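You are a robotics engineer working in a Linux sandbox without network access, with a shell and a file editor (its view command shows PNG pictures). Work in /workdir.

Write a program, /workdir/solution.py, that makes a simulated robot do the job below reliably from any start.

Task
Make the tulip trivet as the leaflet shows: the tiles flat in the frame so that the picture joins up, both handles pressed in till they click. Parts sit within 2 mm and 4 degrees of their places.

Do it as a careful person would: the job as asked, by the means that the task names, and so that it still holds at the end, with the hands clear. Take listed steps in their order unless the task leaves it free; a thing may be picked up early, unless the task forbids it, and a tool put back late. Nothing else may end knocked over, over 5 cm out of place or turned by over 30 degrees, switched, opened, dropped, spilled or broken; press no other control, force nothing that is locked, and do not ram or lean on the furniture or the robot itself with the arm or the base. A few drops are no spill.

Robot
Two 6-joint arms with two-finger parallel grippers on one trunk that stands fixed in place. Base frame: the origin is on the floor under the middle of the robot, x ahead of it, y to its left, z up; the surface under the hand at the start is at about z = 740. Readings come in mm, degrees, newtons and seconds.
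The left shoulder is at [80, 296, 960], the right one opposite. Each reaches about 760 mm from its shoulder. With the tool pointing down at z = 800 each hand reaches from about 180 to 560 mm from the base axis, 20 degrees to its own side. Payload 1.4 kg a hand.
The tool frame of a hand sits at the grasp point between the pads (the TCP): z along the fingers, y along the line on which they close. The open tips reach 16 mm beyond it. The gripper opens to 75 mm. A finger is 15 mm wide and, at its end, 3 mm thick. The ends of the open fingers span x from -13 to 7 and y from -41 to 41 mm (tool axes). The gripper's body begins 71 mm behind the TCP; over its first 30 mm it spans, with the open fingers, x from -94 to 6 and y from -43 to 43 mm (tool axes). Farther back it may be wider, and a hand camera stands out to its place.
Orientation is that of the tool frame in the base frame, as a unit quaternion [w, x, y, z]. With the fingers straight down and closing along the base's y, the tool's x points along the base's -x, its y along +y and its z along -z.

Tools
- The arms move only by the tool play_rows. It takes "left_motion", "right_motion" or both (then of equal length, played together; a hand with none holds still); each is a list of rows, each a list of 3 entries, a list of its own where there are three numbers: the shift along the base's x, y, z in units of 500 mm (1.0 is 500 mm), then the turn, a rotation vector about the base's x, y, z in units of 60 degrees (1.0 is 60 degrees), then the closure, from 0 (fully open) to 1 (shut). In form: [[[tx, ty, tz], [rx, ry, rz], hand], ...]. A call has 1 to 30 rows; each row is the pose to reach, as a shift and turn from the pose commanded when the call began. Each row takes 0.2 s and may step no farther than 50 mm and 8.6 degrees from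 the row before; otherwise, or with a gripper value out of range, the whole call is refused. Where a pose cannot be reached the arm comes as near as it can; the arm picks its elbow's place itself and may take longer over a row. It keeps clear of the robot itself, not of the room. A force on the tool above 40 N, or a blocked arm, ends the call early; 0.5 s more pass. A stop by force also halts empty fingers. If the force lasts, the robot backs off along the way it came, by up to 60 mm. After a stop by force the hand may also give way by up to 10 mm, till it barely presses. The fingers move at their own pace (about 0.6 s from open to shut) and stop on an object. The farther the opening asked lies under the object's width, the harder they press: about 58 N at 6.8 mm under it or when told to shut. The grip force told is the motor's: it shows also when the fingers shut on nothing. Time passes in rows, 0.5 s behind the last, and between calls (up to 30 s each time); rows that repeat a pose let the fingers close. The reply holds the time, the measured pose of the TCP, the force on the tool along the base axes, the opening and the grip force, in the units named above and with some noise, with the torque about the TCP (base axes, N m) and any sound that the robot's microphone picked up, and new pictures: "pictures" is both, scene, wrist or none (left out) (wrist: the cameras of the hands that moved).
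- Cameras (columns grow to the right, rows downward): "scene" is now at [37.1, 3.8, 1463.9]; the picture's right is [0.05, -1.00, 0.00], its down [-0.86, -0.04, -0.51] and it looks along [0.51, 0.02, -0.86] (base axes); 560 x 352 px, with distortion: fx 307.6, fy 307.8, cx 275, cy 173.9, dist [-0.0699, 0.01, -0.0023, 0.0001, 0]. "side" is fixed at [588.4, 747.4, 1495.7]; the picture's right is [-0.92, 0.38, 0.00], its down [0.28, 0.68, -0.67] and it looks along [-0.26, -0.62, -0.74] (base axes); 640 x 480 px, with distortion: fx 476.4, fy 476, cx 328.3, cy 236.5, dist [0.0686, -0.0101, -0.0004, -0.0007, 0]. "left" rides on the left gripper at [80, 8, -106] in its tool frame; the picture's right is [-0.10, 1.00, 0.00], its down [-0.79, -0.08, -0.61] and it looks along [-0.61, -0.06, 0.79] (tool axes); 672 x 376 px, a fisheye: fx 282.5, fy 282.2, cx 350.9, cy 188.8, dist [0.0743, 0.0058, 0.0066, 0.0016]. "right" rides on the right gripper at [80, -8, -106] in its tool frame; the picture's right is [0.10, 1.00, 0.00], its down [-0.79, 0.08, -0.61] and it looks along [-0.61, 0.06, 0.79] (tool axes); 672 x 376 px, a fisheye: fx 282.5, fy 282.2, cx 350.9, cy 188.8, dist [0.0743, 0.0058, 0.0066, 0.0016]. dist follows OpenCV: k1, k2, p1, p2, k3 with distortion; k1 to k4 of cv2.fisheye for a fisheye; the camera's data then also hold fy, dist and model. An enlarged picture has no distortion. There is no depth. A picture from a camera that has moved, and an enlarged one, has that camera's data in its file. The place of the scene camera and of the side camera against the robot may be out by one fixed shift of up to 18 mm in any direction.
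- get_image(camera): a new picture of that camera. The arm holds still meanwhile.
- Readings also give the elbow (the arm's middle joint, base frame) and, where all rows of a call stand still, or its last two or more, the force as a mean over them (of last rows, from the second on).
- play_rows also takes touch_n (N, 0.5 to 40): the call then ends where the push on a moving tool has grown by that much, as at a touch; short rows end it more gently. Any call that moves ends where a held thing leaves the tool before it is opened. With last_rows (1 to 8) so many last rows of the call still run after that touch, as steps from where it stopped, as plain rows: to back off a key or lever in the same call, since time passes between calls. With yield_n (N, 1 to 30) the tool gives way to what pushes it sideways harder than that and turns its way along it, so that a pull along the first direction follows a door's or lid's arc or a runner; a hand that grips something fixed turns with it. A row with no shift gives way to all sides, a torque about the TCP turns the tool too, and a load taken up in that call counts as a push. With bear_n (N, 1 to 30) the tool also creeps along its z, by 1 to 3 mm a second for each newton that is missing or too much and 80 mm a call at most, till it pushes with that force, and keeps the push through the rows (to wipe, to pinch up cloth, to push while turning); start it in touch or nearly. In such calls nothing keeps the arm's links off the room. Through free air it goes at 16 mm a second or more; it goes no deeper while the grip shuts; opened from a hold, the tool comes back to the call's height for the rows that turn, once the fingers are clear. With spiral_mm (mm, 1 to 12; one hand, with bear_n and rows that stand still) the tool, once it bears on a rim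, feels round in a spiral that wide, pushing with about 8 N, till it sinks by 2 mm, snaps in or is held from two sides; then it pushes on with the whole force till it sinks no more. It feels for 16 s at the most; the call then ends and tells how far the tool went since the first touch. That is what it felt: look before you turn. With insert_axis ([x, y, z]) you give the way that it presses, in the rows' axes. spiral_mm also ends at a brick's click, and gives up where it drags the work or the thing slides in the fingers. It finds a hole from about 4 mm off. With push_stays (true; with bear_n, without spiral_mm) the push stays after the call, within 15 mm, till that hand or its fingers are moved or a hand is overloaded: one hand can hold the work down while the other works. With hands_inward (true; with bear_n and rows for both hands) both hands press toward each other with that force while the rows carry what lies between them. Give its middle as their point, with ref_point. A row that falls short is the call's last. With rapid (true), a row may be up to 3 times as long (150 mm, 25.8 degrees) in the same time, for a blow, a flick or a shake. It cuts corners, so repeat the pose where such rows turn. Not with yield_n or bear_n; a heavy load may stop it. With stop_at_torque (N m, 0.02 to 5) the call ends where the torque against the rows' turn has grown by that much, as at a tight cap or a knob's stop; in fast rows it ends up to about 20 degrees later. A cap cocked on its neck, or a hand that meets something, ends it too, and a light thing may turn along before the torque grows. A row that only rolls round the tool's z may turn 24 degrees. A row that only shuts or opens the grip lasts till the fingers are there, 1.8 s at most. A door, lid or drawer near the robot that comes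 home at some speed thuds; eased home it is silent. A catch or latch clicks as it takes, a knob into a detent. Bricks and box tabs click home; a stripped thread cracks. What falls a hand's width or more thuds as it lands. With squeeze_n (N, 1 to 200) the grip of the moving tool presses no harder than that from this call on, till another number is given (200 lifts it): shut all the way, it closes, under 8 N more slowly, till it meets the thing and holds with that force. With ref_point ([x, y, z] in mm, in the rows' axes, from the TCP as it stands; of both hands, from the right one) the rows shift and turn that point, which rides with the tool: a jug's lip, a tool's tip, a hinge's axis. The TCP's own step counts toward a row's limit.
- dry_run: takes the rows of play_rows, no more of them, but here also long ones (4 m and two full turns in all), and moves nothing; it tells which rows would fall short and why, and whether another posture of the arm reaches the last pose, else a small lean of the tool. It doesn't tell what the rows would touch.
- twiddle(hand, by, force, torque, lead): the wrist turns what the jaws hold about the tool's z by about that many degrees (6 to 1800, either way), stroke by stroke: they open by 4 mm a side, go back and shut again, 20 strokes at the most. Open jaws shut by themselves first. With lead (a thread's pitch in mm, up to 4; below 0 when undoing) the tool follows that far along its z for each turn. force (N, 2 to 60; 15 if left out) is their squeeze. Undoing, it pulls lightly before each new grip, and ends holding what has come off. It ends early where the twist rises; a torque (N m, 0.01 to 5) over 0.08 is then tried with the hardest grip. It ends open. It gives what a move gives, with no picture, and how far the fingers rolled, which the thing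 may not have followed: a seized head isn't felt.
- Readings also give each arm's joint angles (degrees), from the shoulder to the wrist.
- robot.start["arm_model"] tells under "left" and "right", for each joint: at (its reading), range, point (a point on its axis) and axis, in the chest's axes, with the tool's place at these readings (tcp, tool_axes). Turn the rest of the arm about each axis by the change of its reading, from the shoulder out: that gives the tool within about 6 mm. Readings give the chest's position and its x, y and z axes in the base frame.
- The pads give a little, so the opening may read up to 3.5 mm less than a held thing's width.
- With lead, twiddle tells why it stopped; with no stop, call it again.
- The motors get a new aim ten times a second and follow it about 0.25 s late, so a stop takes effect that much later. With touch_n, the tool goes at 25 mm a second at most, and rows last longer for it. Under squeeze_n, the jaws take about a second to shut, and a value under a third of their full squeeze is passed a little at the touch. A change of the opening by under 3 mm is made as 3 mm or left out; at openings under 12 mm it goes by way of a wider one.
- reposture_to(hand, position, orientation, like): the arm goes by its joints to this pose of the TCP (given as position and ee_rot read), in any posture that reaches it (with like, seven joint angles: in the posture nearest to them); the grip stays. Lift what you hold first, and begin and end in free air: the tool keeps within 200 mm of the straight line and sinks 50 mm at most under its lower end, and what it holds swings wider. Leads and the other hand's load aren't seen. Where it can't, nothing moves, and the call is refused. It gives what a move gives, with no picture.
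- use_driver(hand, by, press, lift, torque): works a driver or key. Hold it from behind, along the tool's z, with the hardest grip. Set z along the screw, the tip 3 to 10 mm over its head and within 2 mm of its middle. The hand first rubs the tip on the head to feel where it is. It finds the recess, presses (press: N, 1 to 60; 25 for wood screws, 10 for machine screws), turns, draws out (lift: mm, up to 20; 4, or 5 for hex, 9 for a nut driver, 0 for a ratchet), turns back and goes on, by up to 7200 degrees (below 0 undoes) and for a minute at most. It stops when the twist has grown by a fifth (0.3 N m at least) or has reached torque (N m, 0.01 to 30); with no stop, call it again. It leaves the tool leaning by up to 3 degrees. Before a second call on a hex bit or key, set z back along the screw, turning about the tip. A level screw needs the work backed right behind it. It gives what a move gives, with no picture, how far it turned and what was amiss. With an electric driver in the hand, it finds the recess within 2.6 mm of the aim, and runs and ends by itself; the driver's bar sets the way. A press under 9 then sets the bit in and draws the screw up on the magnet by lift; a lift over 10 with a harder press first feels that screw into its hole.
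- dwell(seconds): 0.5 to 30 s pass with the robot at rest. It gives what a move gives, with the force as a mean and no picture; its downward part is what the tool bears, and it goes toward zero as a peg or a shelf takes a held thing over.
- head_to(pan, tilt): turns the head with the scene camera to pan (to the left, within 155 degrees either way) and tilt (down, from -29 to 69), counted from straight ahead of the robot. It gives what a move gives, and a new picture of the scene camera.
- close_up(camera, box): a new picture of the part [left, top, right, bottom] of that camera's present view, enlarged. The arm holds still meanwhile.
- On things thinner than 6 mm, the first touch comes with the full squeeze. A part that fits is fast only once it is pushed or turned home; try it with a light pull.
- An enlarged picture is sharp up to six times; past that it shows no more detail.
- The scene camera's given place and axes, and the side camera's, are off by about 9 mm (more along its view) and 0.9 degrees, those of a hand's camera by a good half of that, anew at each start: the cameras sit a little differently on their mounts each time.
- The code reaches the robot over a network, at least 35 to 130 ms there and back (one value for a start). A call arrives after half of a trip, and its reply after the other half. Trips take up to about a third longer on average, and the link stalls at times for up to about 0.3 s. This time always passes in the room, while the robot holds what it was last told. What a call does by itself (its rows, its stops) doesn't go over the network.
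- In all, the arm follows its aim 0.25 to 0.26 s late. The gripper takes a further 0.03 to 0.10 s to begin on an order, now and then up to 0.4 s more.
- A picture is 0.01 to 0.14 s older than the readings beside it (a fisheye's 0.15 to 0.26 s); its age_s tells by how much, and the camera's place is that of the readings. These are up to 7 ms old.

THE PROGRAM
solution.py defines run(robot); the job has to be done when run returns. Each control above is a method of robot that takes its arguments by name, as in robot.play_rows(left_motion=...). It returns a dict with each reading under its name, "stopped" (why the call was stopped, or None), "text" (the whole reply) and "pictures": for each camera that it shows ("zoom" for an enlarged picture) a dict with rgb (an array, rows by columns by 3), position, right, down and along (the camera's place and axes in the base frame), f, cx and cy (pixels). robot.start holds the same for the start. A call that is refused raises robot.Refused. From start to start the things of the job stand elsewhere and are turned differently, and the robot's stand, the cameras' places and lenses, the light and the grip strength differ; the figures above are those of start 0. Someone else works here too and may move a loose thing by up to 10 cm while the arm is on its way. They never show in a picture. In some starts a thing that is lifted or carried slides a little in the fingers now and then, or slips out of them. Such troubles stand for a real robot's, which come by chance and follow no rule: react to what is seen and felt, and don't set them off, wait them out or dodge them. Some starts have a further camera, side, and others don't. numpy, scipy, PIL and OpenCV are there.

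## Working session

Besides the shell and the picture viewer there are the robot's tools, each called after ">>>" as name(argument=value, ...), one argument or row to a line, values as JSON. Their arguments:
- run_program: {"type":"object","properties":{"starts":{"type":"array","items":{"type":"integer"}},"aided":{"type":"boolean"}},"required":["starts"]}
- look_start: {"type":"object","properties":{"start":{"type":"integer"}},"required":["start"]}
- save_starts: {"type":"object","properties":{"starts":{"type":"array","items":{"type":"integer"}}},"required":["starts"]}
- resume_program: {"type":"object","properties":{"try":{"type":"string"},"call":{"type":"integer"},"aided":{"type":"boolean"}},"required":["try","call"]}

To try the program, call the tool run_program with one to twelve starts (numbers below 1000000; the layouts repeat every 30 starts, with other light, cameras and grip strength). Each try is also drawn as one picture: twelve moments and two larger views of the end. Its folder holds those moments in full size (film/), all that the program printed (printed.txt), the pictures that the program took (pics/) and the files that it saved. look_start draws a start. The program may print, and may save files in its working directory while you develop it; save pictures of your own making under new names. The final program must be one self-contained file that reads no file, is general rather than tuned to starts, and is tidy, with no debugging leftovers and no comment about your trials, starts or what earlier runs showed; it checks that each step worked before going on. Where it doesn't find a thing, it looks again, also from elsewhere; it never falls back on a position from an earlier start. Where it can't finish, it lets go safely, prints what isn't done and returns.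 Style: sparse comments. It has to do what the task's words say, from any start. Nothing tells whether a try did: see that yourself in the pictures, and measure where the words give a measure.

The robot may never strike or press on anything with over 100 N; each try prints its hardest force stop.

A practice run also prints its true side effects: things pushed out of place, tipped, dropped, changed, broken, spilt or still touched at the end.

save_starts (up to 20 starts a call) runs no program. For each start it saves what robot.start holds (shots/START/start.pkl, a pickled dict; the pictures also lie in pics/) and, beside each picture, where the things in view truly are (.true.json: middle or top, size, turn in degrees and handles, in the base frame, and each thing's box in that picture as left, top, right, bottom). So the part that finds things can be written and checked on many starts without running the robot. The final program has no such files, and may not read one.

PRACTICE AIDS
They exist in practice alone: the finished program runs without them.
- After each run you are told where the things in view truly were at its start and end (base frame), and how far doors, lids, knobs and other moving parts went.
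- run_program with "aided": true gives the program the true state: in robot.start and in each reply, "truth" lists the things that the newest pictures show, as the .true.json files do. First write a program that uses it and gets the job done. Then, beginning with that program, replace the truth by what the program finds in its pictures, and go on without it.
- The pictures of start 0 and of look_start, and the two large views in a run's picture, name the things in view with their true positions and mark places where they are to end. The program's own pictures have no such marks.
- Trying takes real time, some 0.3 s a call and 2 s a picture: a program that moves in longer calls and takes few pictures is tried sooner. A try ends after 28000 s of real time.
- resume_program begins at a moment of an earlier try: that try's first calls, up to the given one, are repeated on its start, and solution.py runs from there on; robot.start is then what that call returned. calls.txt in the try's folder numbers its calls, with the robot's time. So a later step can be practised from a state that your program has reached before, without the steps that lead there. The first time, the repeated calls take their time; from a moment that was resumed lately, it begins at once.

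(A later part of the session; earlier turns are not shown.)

>>> run_program(
  starts=[60,61,62,64,65,66,67,68,69,70,71,76],
  aided=true,
)

```text
start 60: the program ran to its end; ended at 676 s after 289 calls; force stops 0; side effects: none; picture: runs/036_start60/film.png
truly, at the start (base frame, mm): yellow tulip tile middle [594.0, -252.0, 754.0], turned 151.0 degrees; red tulip tile middle [403.0, 259.0, 758.0], turned 159.0 degrees; purple tulip tile middle [450.0, 463.0, 755.0], turned -138.0 degrees; two-leaf tile middle [432.0, -180.0, 758.0], turned 104.0 degrees; stem tile middle [588.0, -51.0, 754.0], turned -90.0 degrees; one-leaf tile middle [523.0, 285.0, 758.0], turned 0.0 degrees; brass handle middle [444.0, 399.0, 773.0], turned 89.0 degrees; brass handle middle [458.0, -298.0, 756.0], turned -79.0 degrees; trivet frame middle [478.0, 80.0, 760.0], turned -90.0 degrees; kit board middle [478.0, 80.0, 752.0], turned -90.0 degrees
truly, at the end (base frame, mm): yellow tulip tile middle [507.0, 139.0, 767.0], turned -90.0 degrees; red tulip tile middle [507.0, 80.0, 767.0], turned -89.0 degrees; purple tulip tile middle [508.0, 21.0, 767.0], turned -90.0 degrees; two-leaf tile middle [450.0, 138.0, 767.0], turned -90.0 degrees; stem tile middle [450.0, 79.0, 767.0], turned -90.0 degrees; one-leaf tile middle [450.0, 22.0, 767.0], turned -90.0 degrees; brass handle middle [478.0, 191.0, 779.0], turned 91.0 degrees; brass handle middle [479.0, -31.0, 779.0], turned -90.0 degrees
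  279 stopped in row 8 (left hand): the arm was blocked; the commanded pose is now the measured  snap
The trivet is made.
End: calls 289 real 534 cpu 29

start 61: the program ran to its end; ended at 765 s after 331 calls; force stops 0; side effects: none; picture: runs/036_start61/film.png
truly, at the start (base frame, mm): yellow tulip tile middle [590.0, -303.0, 754.0], turned -80.0 degrees; red tulip tile middle [365.0, 158.0, 754.0], turned 113.0 degrees; purple tulip tile middle [526.0, 313.0, 758.0], turned 54.0 degrees; two-leaf tile middle [416.0, -215.0, 758.0], turned -49.0 degrees; stem tile middle [523.0, -230.0, 758.0], turned 180.0 degrees; one-leaf tile middle [542.0, 194.0, 758.0], turned 125.0 degrees; brass handle middle [431.0, 333.0, 759.0], turned 43.0 degrees; brass handle middle [576.0, -380.0, 754.0], turned -7.0 degrees; trivet frame middle [478.0, -20.0, 760.0], turned -90.0 degrees; kit board middle [478.0, -20.0, 752.0], turned -90.0 degrees
truly, at the end (base frame, mm): yellow tulip tile middle [506.0, 38.0, 767.0], turned -90.0 degrees; red tulip tile middle [507.0, -19.0, 767.0], turned -90.0 degrees; purple tulip tile middle [507.0, -78.0, 767.0], turned -90.0 degrees; two-leaf tile middle [448.0, 38.0, 767.0], turned -90.0 degrees; stem tile middle [449.0, -19.0, 767.0], turned -90.0 degrees; one-leaf tile middle [448.0, -78.0, 767.0], turned -90.0 degrees; brass handle middle [478.0, -131.0, 779.0], turned 91.0 degrees; brass handle middle [478.0, 91.0, 779.0], turned -90.0 degrees
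The trivet is made.
End: calls 331 real 604 cpu 34

start 62: the program ran to its end; ended at 731 s after 320 calls; force stops 0; side effects: none; picture: runs/036_start62/film.png
truly, at the start (base frame, mm): yellow tulip tile middle [575.0, -340.0, 758.0], turned -63.0 degrees; red tulip tile middle [424.0, 173.0, 758.0], turned 149.0 degrees; purple tulip tile middle [554.0, 282.0, 758.0], turned -115.0 degrees; two-leaf tile middle [475.0, -239.0, 758.0], turned 82.0 degrees; stem tile middle [548.0, -248.0, 758.0], turned 4.0 degrees; one-leaf tile middle [513.0, 158.0, 758.0], turned -25.0 degrees; brass handle middle [411.0, 320.0, 759.0], turned -124.0 degrees; brass handle middle [475.0, -330.0, 759.0], turned 3.0 degrees; trivet frame middle [478.0, -20.0, 760.0], turned -90.0 degrees; kit board middle [478.0, -20.0, 752.0], turned -90.0 degrees; leaflet middle [736.0, 45.0, 873.0], turned -83.0 degrees
truly, at the end (base frame, mm): yellow tulip tile middle [507.0, 38.0, 767.0], turned -90.0 degrees; red tulip tile middle [507.0, -20.0, 767.0], turned -90.0 degrees; purple tulip tile middle [507.0, -78.0, 767.0], turned -90.0 degrees; two-leaf tile middle [448.0, 39.0, 767.0], turned -90.0 degrees; stem tile middle [449.0, -19.0, 767.0], turned -90.0 degrees; one-leaf tile middle [449.0, -78.0, 767.0], turned -90.0 degrees; brass handle middle [478.0, -131.0, 779.0], turned 90.0 degrees; brass handle middle [478.0, 91.0, 779.0], turned -89.0 degrees
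  147 stopped in row 9 (left hand): the held thing left the tool; the commanded pose is now the  None
Setback: the one-leaf slipped out
The trivet is made.
End: calls 320 real 606 cpu 34

start 64: the program ran to its end; ended at 709 s after 313 calls; force stops 0; side effects: none; picture: runs/036_start64/film.png
truly, at the start (base frame, mm): yellow tulip tile middle [547.0, -307.0, 758.0], turned -34.0 degrees; red tulip tile middle [399.0, 227.0, 758.0], turned 107.0 degrees; purple tulip tile middle [362.0, 329.0, 754.0], turned 119.0 degrees; two-leaf tile middle [592.0, -400.0, 753.0], turned -155.0 degrees; stem tile middle [523.0, -230.0, 758.0], turned 180.0 degrees; one-leaf tile middle [557.0, 166.0, 758.0], turned 133.0 degrees; brass handle middle [495.0, 355.0, 754.0], turned 76.0 degrees; brass handle middle [415.0, -270.0, 759.0], turned 10.0 degrees
truly, at the end (base frame, mm): yellow tulip tile middle [507.0, 38.0, 767.0], turned -90.0 degrees; red tulip tile middle [507.0, -21.0, 767.0], turned -90.0 degrees; purple tulip tile middle [506.0, -79.0, 767.0], turned -90.0 degrees; two-leaf tile middle [448.0, 37.0, 767.0], turned -90.0 degrees; stem tile middle [449.0, -21.0, 767.0], turned -90.0 degrees; one-leaf tile middle [448.0, -79.0, 767.0], turned -90.0 degrees; brass handle middle [478.0, -132.0, 779.0], turned 90.0 degrees; brass handle middle [478.0, 90.0, 779.0], turned -90.0 degrees
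The trivet is made.
End: calls 313 real 587 cpu 36

start 65: the program ran to its end; ended at 782 s after 342 calls; force stops 0; side effects: none; picture: runs/036_start65/film.png
truly, at the start (base frame, mm): yellow tulip tile middle [411.0, -175.0, 758.0], turned -11.0 degrees; red tulip tile middle [475.0, 204.0, 758.0], turned -19.0 degrees; purple tulip tile middle [463.0, 402.0, 758.0], turned 165.0 degrees; two-leaf tile middle [554.0, -357.0, 754.0], turned -66.0 degrees; stem tile middle [565.0, -165.0, 758.0], turned -167.0 degrees; one-leaf tile middle [575.0, 239.0, 758.0], turned -142.0 degrees; brass handle middle [576.0, 367.0, 757.0], turned -178.0 degrees; brass handle middle [496.0, -227.0, 759.0], turned -93.0 degrees
truly, at the end (base frame, mm): yellow tulip tile middle [507.0, 88.0, 767.0], turned -90.0 degrees; red tulip tile middle [508.0, 30.0, 767.0], turned -90.0 degrees; purple tulip tile middle [507.0, -28.0, 767.0], turned -90.0 degrees; two-leaf tile middle [449.0, 88.0, 767.0], turned -90.0 degrees; stem tile middle [449.0, 29.0, 767.0], turned -90.0 degrees; one-leaf tile middle [449.0, -29.0, 767.0], turned -90.0 degrees; brass handle middle [478.0, -81.0, 779.0], turned 90.0 degrees; brass handle middle [478.0, 141.0, 779.0], turned -90.0 degrees
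  101 stopped in row 15 (right hand): the held thing left the tool; the commanded pose is now th None
Setback: the purple tulip slipped out
  117 stopped in row 13 (right hand): the held thing left the tool; the commanded pose is now th None
Setback: the purple tulip slipped out
The trivet is made.
End: calls 342 real 653 cpu 43

start 66: the program ran to its end; ended at 692 s after 306 calls; force stops 0; side effects: none; picture: runs/036_start66/film.png
truly, at the start (base frame, mm): yellow tulip tile middle [407.0, -483.0, 758.0], turned -141.0 degrees; red tulip tile middle [468.0, 66.0, 758.0], turned -123.0 degrees; purple tulip tile middle [547.0, 253.0, 757.0], turned -90.0 degrees; two-leaf tile middle [374.0, -328.0, 757.0], turned -137.0 degrees; stem tile middle [523.0, -330.0, 758.0], turned -180.0 degrees; one-leaf tile middle [588.0, 82.0, 755.0], turned -5.0 degrees; brass handle middle [398.0, 94.0, 759.0], turned -25.0 degrees; brass handle middle [537.0, -498.0, 752.0], turned -73.0 degrees; trivet frame middle [478.0, -120.0, 760.0], turned -90.0 degrees; kit board middle [478.0, -120.0, 752.0], turned -90.0 degrees; leaflet middle [731.0, -143.0, 873.0], turned -91.0 degrees
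truly, at the end (base frame, mm): yellow tulip tile middle [508.0, -61.0, 767.0], turned -90.0 degrees; red tulip tile middle [507.0, -120.0, 767.0], turned -91.0 degrees; purple tulip tile middle [507.0, -179.0, 767.0], turned -90.0 degrees; two-leaf tile middle [449.0, -62.0, 767.0], turned -91.0 degrees; stem tile middle [449.0, -120.0, 767.0], turned -90.0 degrees; one-leaf tile middle [448.0, -179.0, 767.0], turned -90.0 degrees; brass handle middle [478.0, -231.0, 779.0], turned 90.0 degrees; brass handle middle [478.0, -9.0, 779.0], turned -90.0 degrees
The trivet is made.
End: calls 306 real 578 cpu 35

start 67: the program ran to its end; ended at 802 s after 356 calls; force stops 0; side effects: none; picture: runs/036_start67/film.png
truly, at the start (base frame, mm): yellow tulip tile middle [470.0, -432.0, 758.0], turned 74.0 degrees; red tulip tile middle [428.0, 306.0, 756.0], turned 29.0 degrees; purple tulip tile middle [550.0, 273.0, 758.0], turned 126.0 degrees; two-leaf tile middle [445.0, -306.0, 758.0], turned 142.0 degrees; stem tile middle [577.0, -250.0, 758.0], turned 69.0 degrees; one-leaf tile middle [539.0, 139.0, 758.0], turned 104.0 degrees; brass handle middle [366.0, 8.0, 754.0], turned -179.0 degrees; brass handle middle [370.0, -370.0, 752.0], turned -158.0 degrees; trivet frame middle [478.0, -70.0, 760.0], turned -90.0 degrees; kit board middle [478.0, -70.0, 752.0], turned -90.0 degrees; leaflet middle [750.0, -83.0, 873.0], turned -88.0 degrees
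truly, at the end (base frame, mm): yellow tulip tile middle [507.0, -12.0, 767.0], turned -90.0 degrees; red tulip tile middle [507.0, -70.0, 767.0], turned -90.0 degrees; purple tulip tile middle [507.0, -128.0, 767.0], turned -90.0 degrees; two-leaf tile middle [448.0, -12.0, 767.0], turned -90.0 degrees; stem tile middle [449.0, -70.0, 767.0], turned -90.0 degrees; one-leaf tile middle [449.0, -128.0, 767.0], turned -90.0 degrees; brass handle middle [478.0, 41.0, 779.0], turned -90.0 degrees; brass handle middle [478.0, -181.0, 779.0], turned 90.0 degrees
Setback: the one-leaf is not where it was
  162 stopped in row 7 (left hand): the held thing left the tool; the commanded pose is now the  None
Setback: the one-leaf slipped out
  201 stopped in row 7 (left hand): the held thing left the tool; the commanded pose is now the  None
Setback: the first handle slipped out
The trivet is made.
End: calls 356 real 677 cpu 51

start 68: the program ran to its end; ended at 746 s after 332 calls; force stops 0; side effects: none; picture: runs/036_start68/film.png
truly, at the start (base frame, mm): yellow tulip tile middle [554.0, -395.0, 756.0], turned 3.0 degrees; red tulip tile middle [362.0, 156.0, 753.0], turned -80.0 degrees; purple tulip tile middle [499.0, 344.0, 758.0], turned -95.0 degrees; two-leaf tile middle [403.0, -217.0, 758.0], turned -24.0 degrees; stem tile middle [519.0, -197.0, 758.0], turned 33.0 degrees; one-leaf tile middle [577.0, 155.0, 758.0], turned 19.0 degrees; brass handle middle [410.0, 239.0, 759.0], turned 85.0 degrees; brass handle middle [466.0, -321.0, 759.0], turned -19.0 degrees; trivet frame middle [478.0, -20.0, 760.0], turned -90.0 degrees; kit board middle [478.0, -20.0, 752.0], turned -90.0 degrees; leaflet middle [736.0, -155.0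, 873.0], turned -84.0 degrees
truly, at the end (base frame, mm): yellow tulip tile middle [507.0, 38.0, 767.0], turned -89.0 degrees; red tulip tile middle [507.0, -20.0, 767.0], turned -90.0 degrees; purple tulip tile middle [507.0, -78.0, 767.0], turned -90.0 degrees; two-leaf tile middle [449.0, 39.0, 767.0], turned -90.0 degrees; stem tile middle [449.0, -20.0, 767.0], turned -90.0 degrees; one-leaf tile middle [449.0, -78.0, 767.0], turned -90.0 degrees; brass handle middle [478.0, -131.0, 779.0], turned 90.0 degrees; brass handle middle [478.0, 91.0, 779.0], turned -90.0 degrees
The trivet is made.
End: calls 332 real 635 cpu 32

start 69: the program ran to its end; ended at 654 s after 296 calls; force stops 0; side effects: none; picture: runs/036_start69/film.png
truly, at the start (base frame, mm): yellow tulip tile middle [532.0, -400.0, 758.0], turned -124.0 degrees; red tulip tile middle [413.0, 283.0, 758.0], turned -4.0 degrees; purple tulip tile middle [408.0, 109.0, 758.0], turned 68.0 degrees; two-leaf tile middle [391.0, -284.0, 758.0], turned -149.0 degrees; stem tile middle [540.0, -295.0, 758.0], turned 171.0 degrees; one-leaf tile middle [537.0, 141.0, 758.0], turned -10.0 degrees; brass handle middle [442.0, 192.0, 759.0], turned -93.0 degrees; brass handle middle [418.0, -417.0, 759.0], turned 31.0 degrees; trivet frame middle [478.0, -70.0, 760.0], turned -90.0 degrees; kit board middle [478.0, -70.0, 752.0], turned -90.0 degrees
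truly, at the end (base frame, mm): yellow tulip tile middle [508.0, -12.0, 767.0], turned -90.0 degrees; red tulip tile middle [508.0, -70.0, 767.0], turned -90.0 degrees; purple tulip tile middle [507.0, -128.0, 767.0], turned -90.0 degrees; two-leaf tile middle [449.0, -12.0, 767.0], turned -90.0 degrees; stem tile middle [449.0, -70.0, 767.0], turned -90.0 degrees; one-leaf tile middle [449.0, -128.0, 767.0], turned -90.0 degrees; brass handle middle [478.0, -181.0, 779.0], turned 90.0 degrees; brass handle middle [478.0, 41.0, 779.0], turned -91.0 degrees
  226 stopped in row 2 (right hand): the arm was blocked; the commanded pose is now the measured snap
The trivet is made.
End: calls 296 real 529 cpu 32

start 70: the program ran to its end; ended at 778 s after 337 calls; force stops 0; side effects: none; picture: runs/036_start70/film.png
truly, at the start (base frame, mm): yellow tulip tile middle [619.0, -298.0, 758.0], turned -169.0 degrees; red tulip tile middle [425.0, 234.0, 757.0], turned 15.0 degrees; purple tulip tile middle [424.0, 406.0, 756.0], turned 154.0 degrees; two-leaf tile middle [432.0, -182.0, 758.0], turned -27.0 degrees; stem tile middle [624.0, -162.0, 758.0], turned -151.0 degrees; one-leaf tile middle [566.0, 217.0, 758.0], turned 21.0 degrees; brass handle middle [548.0, 359.0, 759.0], turned 54.0 degrees; brass handle middle [512.0, -331.0, 755.0], turned -154.0 degrees; trivet frame middle [528.0, 30.0, 760.0], turned -90.0 degrees; kit board middle [528.0, 30.0, 752.0], turned -90.0 degrees
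truly, at the end (base frame, mm): yellow tulip tile middle [558.0, 87.0, 767.0], turned -90.0 degrees; red tulip tile middle [557.0, 29.0, 767.0], turned -90.0 degrees; purple tulip tile middle [557.0, -29.0, 767.0], turned -90.0 degrees; two-leaf tile middle [500.0, 88.0, 767.0], turned -90.0 degrees; stem tile middle [499.0, 29.0, 767.0], turned -90.0 degrees; one-leaf tile middle [499.0, -28.0, 767.0], turned -91.0 degrees; brass handle middle [528.0, -82.0, 779.0], turned 90.0 degrees; brass handle middle [529.0, 140.0, 779.0], turned 89.0 degrees
Setback: the one-leaf has shifted in the fingers
The trivet is made.
End: calls 337 real 625 cpu 40

start 71: the program ran to its end; ended at 795 s after 350 calls; force stops 0; side effects: none; picture: runs/036_start71/film.png
truly, at the start (base frame, mm): yellow tulip tile middle [371.0, -436.0, 756.0], turned -133.0 degrees; red tulip tile middle [439.0, 166.0, 758.0], turned 28.0 degrees; purple tulip tile middle [545.0, 290.0, 758.0], turned 2.0 degrees; two-leaf tile middle [430.0, -308.0, 758.0], turned 44.0 degrees; stem tile middle [571.0, -247.0, 758.0], turned 174.0 degrees; one-leaf tile middle [523.0, 135.0, 758.0], turned 0.0 degrees; brass handle middle [383.0, 278.0, 752.0], turned 143.0 degrees; brass handle middle [469.0, -446.0, 753.0], turned -90.0 degrees; trivet frame middle [478.0, -70.0, 760.0], turned -90.0 degrees; kit board middle [478.0, -70.0, 752.0], turned -90.0 degrees
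truly, at the end (base frame, mm): yellow tulip tile middle [507.0, -11.0, 767.0], turned -90.0 degrees; red tulip tile middle [507.0, -70.0, 767.0], turned -90.0 degrees; purple tulip tile middle [508.0, -129.0, 767.0], turned -90.0 degrees; two-leaf tile middle [449.0, -12.0, 767.0], turned -90.0 degrees; stem tile middle [449.0, -69.0, 767.0], turned -90.0 degrees; one-leaf tile middle [449.0, -128.0, 767.0], turned -90.0 degrees; brass handle middle [478.0, 41.0, 779.0], turned 90.0 degrees; brass handle middle [478.0, -181.0, 779.0], turned 90.0 degrees
The trivet is made.
End: calls 350 real 651 cpu 44

start 76: the program ran to its end; ended at 680 s after 300 calls; force stops 0; side effects: none; picture: runs/036_start76/film.png
truly, at the start (base frame, mm): yellow tulip tile middle [506.0, -347.0, 758.0], turned -44.0 degrees; red tulip tile middle [412.0, 208.0, 758.0], turned -2.0 degrees; purple tulip tile middle [545.0, 349.0, 758.0], turned 151.0 degrees; two-leaf tile middle [433.0, -230.0, 758.0], turned -90.0 degrees; stem tile middle [537.0, -208.0, 758.0], turned -55.0 degrees; one-leaf tile middle [568.0, 196.0, 758.0], turned -72.0 degrees; brass handle middle [443.0, 346.0, 755.0], turned 132.0 degrees; brass handle middle [373.0, -338.0, 753.0], turned 165.0 degrees; trivet frame middle [478.0, -20.0, 760.0], turned -90.0 degrees; kit board middle [478.0, -20.0, 752.0], turned -90.0 degrees; leaflet middle [728.0, -82.0, 873.0], turned -91.0 degrees
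truly, at the end (base frame, mm): yellow tulip tile middle [507.0, 38.0, 767.0], turned -90.0 degrees; red tulip tile middle [506.0, -20.0, 767.0], turned -90.0 degrees; purple tulip tile middle [507.0, -77.0, 767.0], turned -90.0 degrees; two-leaf tile middle [448.0, 38.0, 767.0], turned -90.0 degrees; stem tile middle [449.0, -19.0, 767.0], turned -90.0 degrees; one-leaf tile middle [449.0, -79.0, 767.0], turned -90.0 degrees; brass handle middle [478.0, -131.0, 779.0], turned 91.0 degrees; brass handle middle [477.0, 91.0, 779.0], turned -89.0 degrees
  228 stopped in row 2 (right hand): the arm was blocked; the commanded pose is now the measured snap
The trivet is made.
End: calls 300 real 560 cpu 33
```

```bash
cd /workdir; cp -r src src_036; ./mk.sh final; wc solution.py; awk 'length>140' solution.py | wc -l; cut -c1-150 src/picture.py | grep -v "^    '[A-Za-z0-9+/=]*'$" | cut -c1-150 | head -40; sed -n 60,150p src/base.py; cat src/view.py
```

```text
  2299  14212 114172 solution.py
0


# The finished picture as the leaflet shows it from above: a JPEG with one pixel to the millimetre.
PICTURE = """
/9j/4AAQSkZJRgABAQAAAQABAAD/2wBDAAkGBwgHBgkIBwgKCgkLDRYPDQwMDRsUFRAWIB0iIiAdHx8kKDQsJCYxJx8fLT0tMTU3Ojo6Iys/RD84QzQ5Oj
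f/2wBDAQoKCg0MDRoPDxo3JR8lNzc3Nzc3Nzc3Nzc3Nzc3Nzc3Nzc3Nzc3Nzc3Nzc3Nzc3Nzc3Nzc3Nzc3Nzc3Nzc3Nzf/wAARCABsAKIDAREAAhEBAxEB
/8QAGwAAAgIDAQAAAAAAAAAAAAAABAUDBgACBwH/xABDEAABAwIDBAYHBQYFBQEAAAABAgMEABEFEiEGEzFBFCJRYXGBByNUkZOhsTJCUsHRFRczYuHwJD
RTcnMWNkOCkqL/xAAaAQADAQEBAQAAAAAAAAAAAAABAgMEAAUG/8QALBEAAgIBAwMDBAIDAQEAAAAAAAECAxESITEEQVETIlIFMmFxFCMkM0KBNP/aAAwD
AQACEQMRAD8AV7I7MMbQMynH5LjJaXYZQDe9W6nqZVSUYo6utSWWOz6PIgTnE2QU5rXAFLDqLJLOx0oxTMHo9hEAjEH9e4U/q2fgT2njfo+hLd3f7QfB8B
Qd1i8BSiTH0axbdTEXlHssKCvm/AcRIF+jyOg2VLkg9yQab1rPwD2mp2CYaDZEuQN6rJqjhoT+VRn1FueEUjGDXJIPR4yTrPeA70inXUWvlIVxgbj0cx9L
4i8P/QUX1Fi7I5QibOejeOgX/aTx7sgpP5di7Ib04kTXo9iOthbeIvKF+SRTR6mcllJAlWovDN/3cxuJxF4eKRTfyLPwDTE1/d3HHHEH/JIND+RZ+DtETx
OwEVSyx+0HwCM993r2fnQ9azVnCOxHBv8Au0YUQE4i8T3oApvXs8IXTEjX6OGUadPev2ZBqK7+RZ4R2mJr+72KD6zE3Uj/AGXNH17PCOxEw+jxjUpnvEci
UgXo+tZ4QMRJU+jVhbIcTiT3DUZBpS+vZ4QcRA8c2CawvCJM5OIOuFpGYIKQL0Y9RPUk0g6YtbFJSVZRqeHbWlxWRE3g6F6LAlUWeFJBG9HHlpWTqIp2LP
geLajsXNb4Qo7jMe5I0pI4fAr/ACQnduKdUAoJQAtQGhAPH3Vgv6h9Pes8MvCvXAnVHQlF2suUDMVHW+larffW2mThtI2Q51m0q03iQptXaOzxFeT03VZe
lvc2TrCU9ZAKgDXtQeVkwyWGCTAneR7C/re3+VVdIMTYrFspsdb2BvROF2IYg6zPhxUlOZ1V1JH4fHv/ACqcpYkkaaadVcpvse43MELC5ElBAOXKgE6hZ0
HzNJctsh6WPqWqJBsrLS5FfiX9ZGWdL6lKtQfqPKhQ1pLfUanC3PZhr2JNxsYiw1kHeo6xPIm+X6EedCU/dgSuhypc12GxSCNRRIALxW3Kytkpu3x7NarX
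uydmyJYyt2tRWVKzAak3NVaJo0xSenD4u+IIcdIbZQdCtR/LtpYQ9SaSKwi3sB4feXhEeUtZcUtRUVHn1jp8qpNaZ4Qs1vgBm4lvcUZhsq9Wh9CHSPvK45
fIDXxq0YYg5MMYexyY5YW6kKUg9QEk34WrM+SaFu2C77LYiBw3XDs1oL7l+xl3ONJHVHhW98k1wdB9F5HQMSSeKnRb3Vlv/wBn/g6+0uDaglplfBK7pv2K
BNeN0fUpXSrk+WaLq8xTRkJxP7YcaVoFMgWPPU1j+qz/AMiMX4K9Ov6skC3zC6XCfNk7tRaVfiLcPKm6PrE6pUze6DZVmSnEm3a5OzzSkaOtpCkEcjXjxm
4w1rszQ0tePIRhstEyIhxAyqGik/hUONfXdLcrqlJHm3QcJtMglkKdjhV1APaAf7Va1Wc1EWEWwpvLwAt3WrozUuAuLRQMXxFUmfNxGIcwjOthk8iEcfIk
mstk/wCzJ9D0vTf42h9wnavEGsRTgyY6vUylb5VudrAD3k+6qXy9uxl+mU6bZN9iHDZgg7XRsysrchstL105kfMVLp5Ylg1/UKtdGfDAnZq8VlYnOCiG+D
J/CE/ZPyv50lkvfsW6WhQojF9y94LLdn4RFmB0lbrYKhyvwPzvW6KTWT5u6LhY4m7a1SJwzAiyCL+YpLH6a2FXuDFJ3RSpJ0vz5UlNjl7WdOGN0Ul7FVY7
jEzEbnokJCm4qeV7dZXnb3Wr2elpVcM92aa1tkHg7RDD9h0ZFgyt640yk8SrMTfyveozrcrmjPKOZ4NYaBGXgLDqyFuyd44TxJIN/rWq5YraRa1JQwWPHc
XUhQw1lISpbRccIOqWx+ZOnvrJRVqeWQphqeSHaCSiXsQ7IQSS5ESVEcL2HGsspJWqP5Bpayzkyfsjwr0HyQXBf/RldMDEFjk6NO3SsPUzatS/BWMcwLng
iEy8LcYdF+sryNzXx7bdtke6Z6L2SYpQ4/GxxlMjWyShK/xC99e+odT1UrknLmJWFcYxeO422lgiZD3iB1gLg0Oo2asQtL/5ZPgDgkYO2oi1wUkdltKrTD
+ppi2v3izCjucXksJPVV17DvGtep9Dtbg4PsR62PEgqUcj7KT/AK1//wAqr17o53RmrfY1xZxSMLmuNkgojuEK7DlNJXFrcqmnJI59s7lewxbRGh4+YrLL
k+qeyi0KsPQsYyhhSlFLK7JSTokk3NvdTSbcUCMIqcpIJ2s/iIULghINx4mhDk6STpefIyjspj4GQBbM2VHzGlK+Rk8zSRY9gJAXs6G73U084gDzv+dehV
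9p8z9Qji9j9JS3ORcgep179RSXpvBmrYs21xBULZya+0cqsmRB53UbfnT9NQ9SbOc1J4RV9nWE/wDTLjadCpKwT5V7/wBrRrWyK5spAE/E1OLBUyhRUAeF
v6mhFJZkLFb5Gu1WJGHjWHuR0hx2MsKCL6E9n0pbI6oY8nWLUsBkdD0bD5mLYm5nlyUG9+QPACmhBRWlBjFRWEMGwU+i9QWesY5UAewqJHyrwLP/AKs/kj
J5izm6fsjwr1XyYkX70Yi8Sb/zDTtNqx9RhWan4KRy44RacMeVh+KuxXvsrJWg9oPH3V8X1SdPUufZnqxWuvB7tSzupMKakdUOZVnxpOorTi5LudTL/ljl
lO+w7KdTYgeVLWvU6bDFk9NgpwNwxm8RjckLC0+ChSwt/obHnHM0R7Op3r0yWRqteRJPYP7Fe59Fr01uRm617pBUhCVCMoi6i7qef2TW5yeSSSwZMiJkRH
mQVDeNqRx7RaipyDFJNM5lgDioUt2FJGRxKt2oHkQdKjNbn09UlbSmuxG3mO07xIyneJ91q6XCGq4kT7WISWkKPHKflahHkK3qkjfEJRZwOOhejimklQ7g
K7GZAq2i5vsXPYeGuDs5GS6Mi3buquPxHT5Wr0a1iJ8t1dmu1sa7l7pZUFoWd2Tc6cxT53Mz4EHpBivydlZJQMxbKXClOvVB1P8AfZTxsUZpDVR3yVTDpm
bZLEUtqspLZUPAi36161m8U0bXwG7DNZIDi8tr5RfyufrRe0UgrgWYdGGK7VLU712mMziu8k2AoTfuSA+Qza6f0hTWGw+u6tYRYc1HQDyrpS0QcmdJ4Rbt
o4YgbFPRCQdxES2k9tgAa8CTbvi/yZU04s5Gk9UeFeq+TMuDoHost0eZf/VH0rzeuzrX6NFPBc52HftBJLaw3JaIU2o/Q91eX1HSxvrx3NNdmiQG5LvHVA
xphbIULBfK/aDXhyruo9s1lGlaZPVFhmESgwkx33ULR9x5J0Pj2Glo9uYrhi2LO4Ey286l8xUm8lQu6fspSOHiedX6f6ddalHGECd8I7jHD4wgtpjI1SBc
K5k86+ooojTBQiedZY5yyyOR1Fx0K0Id0/8AlVQnFxkVjJNEpVmshJ1PyoRjqeAt4K3tZsivEFJxDDFJTMSkBSDoHQO/tqk4KSwa+j6x0Pfgp8kSWZTUiX
FeYktWS5nQQHAO/heoOEksM9uu+qbzB8m2KLTMntpSFOtpSkhtAuXDxAA+tLFPsPKUYw3eEOcI2Um4nMTMxxO5jpN0x73UvsB7B3Vpqpxuzyes+oqUdFXB
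fE9TKlVrWsDWo8Q1QMkvMOBaOYeYodzuxM61naKEgKIBSUkXCh2GlnBSDGWk57imyb8AyXsKQX8PkJUl6On7bQPHKOYHHtrdRfiOiZeFqezBIswQNnW2Wh
mlO5khI0sb2JPZwrcpJ7mjOwtZxBjBYi2Iq99PkG7riNdeSU9tu2g3GPumwZS3ZZNhdln0yTjOMsFLlrRmV8UfzEdteN1vV+o9MSbeWWHbNATsxiGUkDdH
        T[:3, :3] = R
    T[:3, 3] = p
    return T


def inv(T):
    return pose(T[:3, :3].T, -T[:3, :3].T @ T[:3, 3])


def apply(T, pts):
    return np.asarray(pts, float) @ T[:3, :3].T + T[:3, 3]


def shifted(T, d):
    return pose(T[:3, :3], T[:3, 3] + np.asarray(d, float))


def backed(T, distance):
    return shifted(T, -distance * T[:3, 2])


def nudged(T, x):
    """T shifted by x[:3] and turned by x[3:] about its own origin, in outer axes."""
    return pose(rot(x[3:6]) @ T[:3, :3], T[:3, 3] + x[:3])


def gap(A, B):
    """Shift and turn that lead from pose A to pose B."""
    return B[:3, 3] - A[:3, 3], rotvec(B[:3, :3] @ A[:3, :3].T)


def wrap(a):
    return (a + 180.0) % 360.0 - 180.0


def yaw_of(T):
    return np.degrees(np.arctan2(T[1, 0] - T[0, 1], T[0, 0] + T[1, 1]))


def tilt_of(T):
    return np.degrees(np.arccos(np.clip(T[2, 2], -1, 1)))


# ---------------------------------------------------------------- kinematics

UPPER_ARM, FOREARM, FOREARM_BEND = 264.0, np.hypot(245.0, 60.0), np.degrees(np.arctan2(60.0, 245.0))
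WRIST_LINK, WRIST_POINT = 74.0, np.array([-44.0, 0.0, -166.3])
JOINT_LOW = np.array([-90.0, -60.0, 32.0, -78.0, -82.0, -117.0])
JOINT_HIGH = np.array([90.0, 110.0, 142.0, 86.0, 82.0, 117.0])


def shoulder(hand):
    return np.array([60.0, 300.0 if hand == 'left' else -300.0, 960.0])


def arm_joints(hand, T):
    """Swing, shoulder, elbow, wrist pitch, wrist yaw and roll for a tool pose; None beyond reach."""
    w = apply(T, WRIST_POINT) - shoulder(hand)
    swing = np.degrees(np.arctan2(w[1], w[0]))
    R = rz(-swing) @ T[:3, :3]
    side = np.degrees(np.arcsin(np.clip(R[1, 2], -1, 1)))
    lean = np.arctan2(R[0, 2], -R[2, 2])
    r = np.hypot(w[0], w[1]) - 20.0 - WRIST_LINK * np.sin(lean)
    z = w[2] + WRIST_LINK * np.cos(lean)
    d = np.hypot(r, z)
    if not abs(UPPER_ARM - FOREARM) + 1 < d < UPPER_ARM + FOREARM + 15:
        return None
    d = min(d, UPPER_ARM + FOREARM - 0.01)
    inner = np.degrees(np.arccos((UPPER_ARM ** 2 + FOREARM ** 2 - d * d) / (2 * UPPER_ARM * FOREARM)))
    q2 = np.degrees(np.arctan2(r, z) - np.arccos((UPPER_ARM ** 2 + d * d - FOREARM ** 2) / (2 * UPPER_ARM * d)))
    q3 = 180.0 + FOREARM_BEND - inner
    q4 = 180.0 - np.degrees(lean) - q2 - q3
    M = (ry(-np.degrees(lean)) @ rx(side)).T @ R @ DOWN.T
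    return np.array([swing, q2, q3, q4, side, np.degrees(np.arctan2(M[1, 0], M[0, 0]))])


def arm_pose(hand, q):
    lean = 180.0 - q[1] - q[2] - q[3]
    a, b, c = np.radians([q[1], q[1] + q[2] - FOREARM_BEND, lean])
    r = 20.0 + UPPER_ARM * np.sin(a) + FOREARM * np.sin(b) + WRIST_LINK * np.sin(c)
    z = UPPER_ARM * np.cos(a) + FOREARM * np.cos(b) - WRIST_LINK * np.cos(c)
    R = rz(q[0]) @ ry(-lean) @ rx(q[4]) @ rz(q[5]) @ DOWN
    return pose(R, shoulder(hand) + rz(q[0]) @ [r, 0.0, z] - R @ WRIST_POINT)


def read_pose(reply, hand):
    w, x, y, z = reply[hand + '_ee_rot']
    return pose(Rotation.from_quat([x, y, z, w]).as_matrix(), reply[hand + '_position'])


# ---------------------------------------------------------------- pictures

class View:
    """A picture with its lens; T is the camera's pose (x right, y down, z along)."""

    def __init__(self, pic, T=None):
        self.rgb = np.asarray(pic['rgb'], np.float32)
        self.h, self.w = self.rgb.shape[:2]
        self.f = np.array([pic['f'], pic.get('fy', pic['f'])])
        self.c = np.array([pic['cx'], pic['cy']])
        self.dist = pic.get('dist')
        self.fisheye = pic.get('model') == 'fisheye'
        u, _, vt = np.linalg.svd(np.array([pic['right'], pic['down'], pic['along']]).T)
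        self.given = pose(u @ vt, pic['position'])
        self.T = self.given if T is None else T
        self.mask = None
        self._blurred = {}

    def pixels(self, P):
        """Pixels of points given in the camera's axes."""
        P = np.asarray(P, float)
        if self.fisheye:
            r = np.maximum(np.hypot(P[..., 0], P[..., 1]), 1e-9)
            t = np.minimum(np.arctan2(r, P[..., 2]), 1.6)
            k, s = self.dist, t * t
            xy = P[..., :2] * (t * (1 + s * (k[0] + s * (k[1] + s * (k[2] + s * k[3])))) / r)[..., None]
        else:
            xy = P[..., :2] / np.maximum(P[..., 2:], 1e-3)
            if self.dist is not None:
                k1, k2, p1, p2, k3 = self.dist
                x, y = xy[..., 0], xy[..., 1]
                s = np.minimum(x * x + y * y, 3.0)
                g = 1 + s * (k1 + s * (k2 + s * k3))
                xy = np.stack([x * g + 2 * p1 * x * y + p2 * (s + 2 * x * x),
                               y * g + p1 * (s + 2 * y * y) + 2 * p2 * x * y], -1)
        return xy * self.f + self.c - 0.5

    def project(self, pts, T=None):
        M = inv(self.T) if T is None else inv(self.T) @ T
        return self.pixels(apply(M, pts))

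    def rays(self, uv):
        """Directions, in outer axes, of the rays through pixels."""
        uv = np.asarray(uv, float)
        xy = (uv + 0.5 - self.c) / self.f
        for _ in range(12):
            if self.fisheye:
                t = np.maximum(np.linalg.norm(xy, axis=-1, keepdims=True), 1e-9)
                d = np.concatenate([xy / t * np.sin(t), np.cos(t)], -1)
            else:
                d = np.concatenate([xy, np.ones_like(xy[..., :1])], -1)
            xy = xy + 0.7 * (uv - self.pixels(d)) / self.f
        return unit(d) @ self.T[:3, :3].T

    def sees(self, uv, margin=2):
        ok = (uv[..., 0] > margin) & (uv[..., 0] < self.w - 1 - margin) & \
             (uv[..., 1] > margin) & (uv[..., 1] < self.h - 1 - margin)
        if self.mask is not None:
            ok &= self.mask[np.clip(uv[..., 1], 0, self.h - 1).astype(int), np.clip(uv[..., 0], 0, self.w - 1).astype(int)]
        return ok

    def sample(self, uv, blur=0.0):
        blur = round(blur, 1)
        if blur not in self._blurred:
            self._blurred[blur] = cv2.GaussianBlur(self.rgb, (0, 0), blur) if blur else self.rgb
        m = np.asarray(uv, np.float32)
        grid = m if m.ndim == 3 else m.reshape(1, -1, 2)
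        out = cv2.remap(self._blurred[blur], grid, None, cv2.INTER_LINEAR, borderMode=cv2.BORDER_REPLICATE)
        return out.reshape(m.shape[:-1] + (3,))
```

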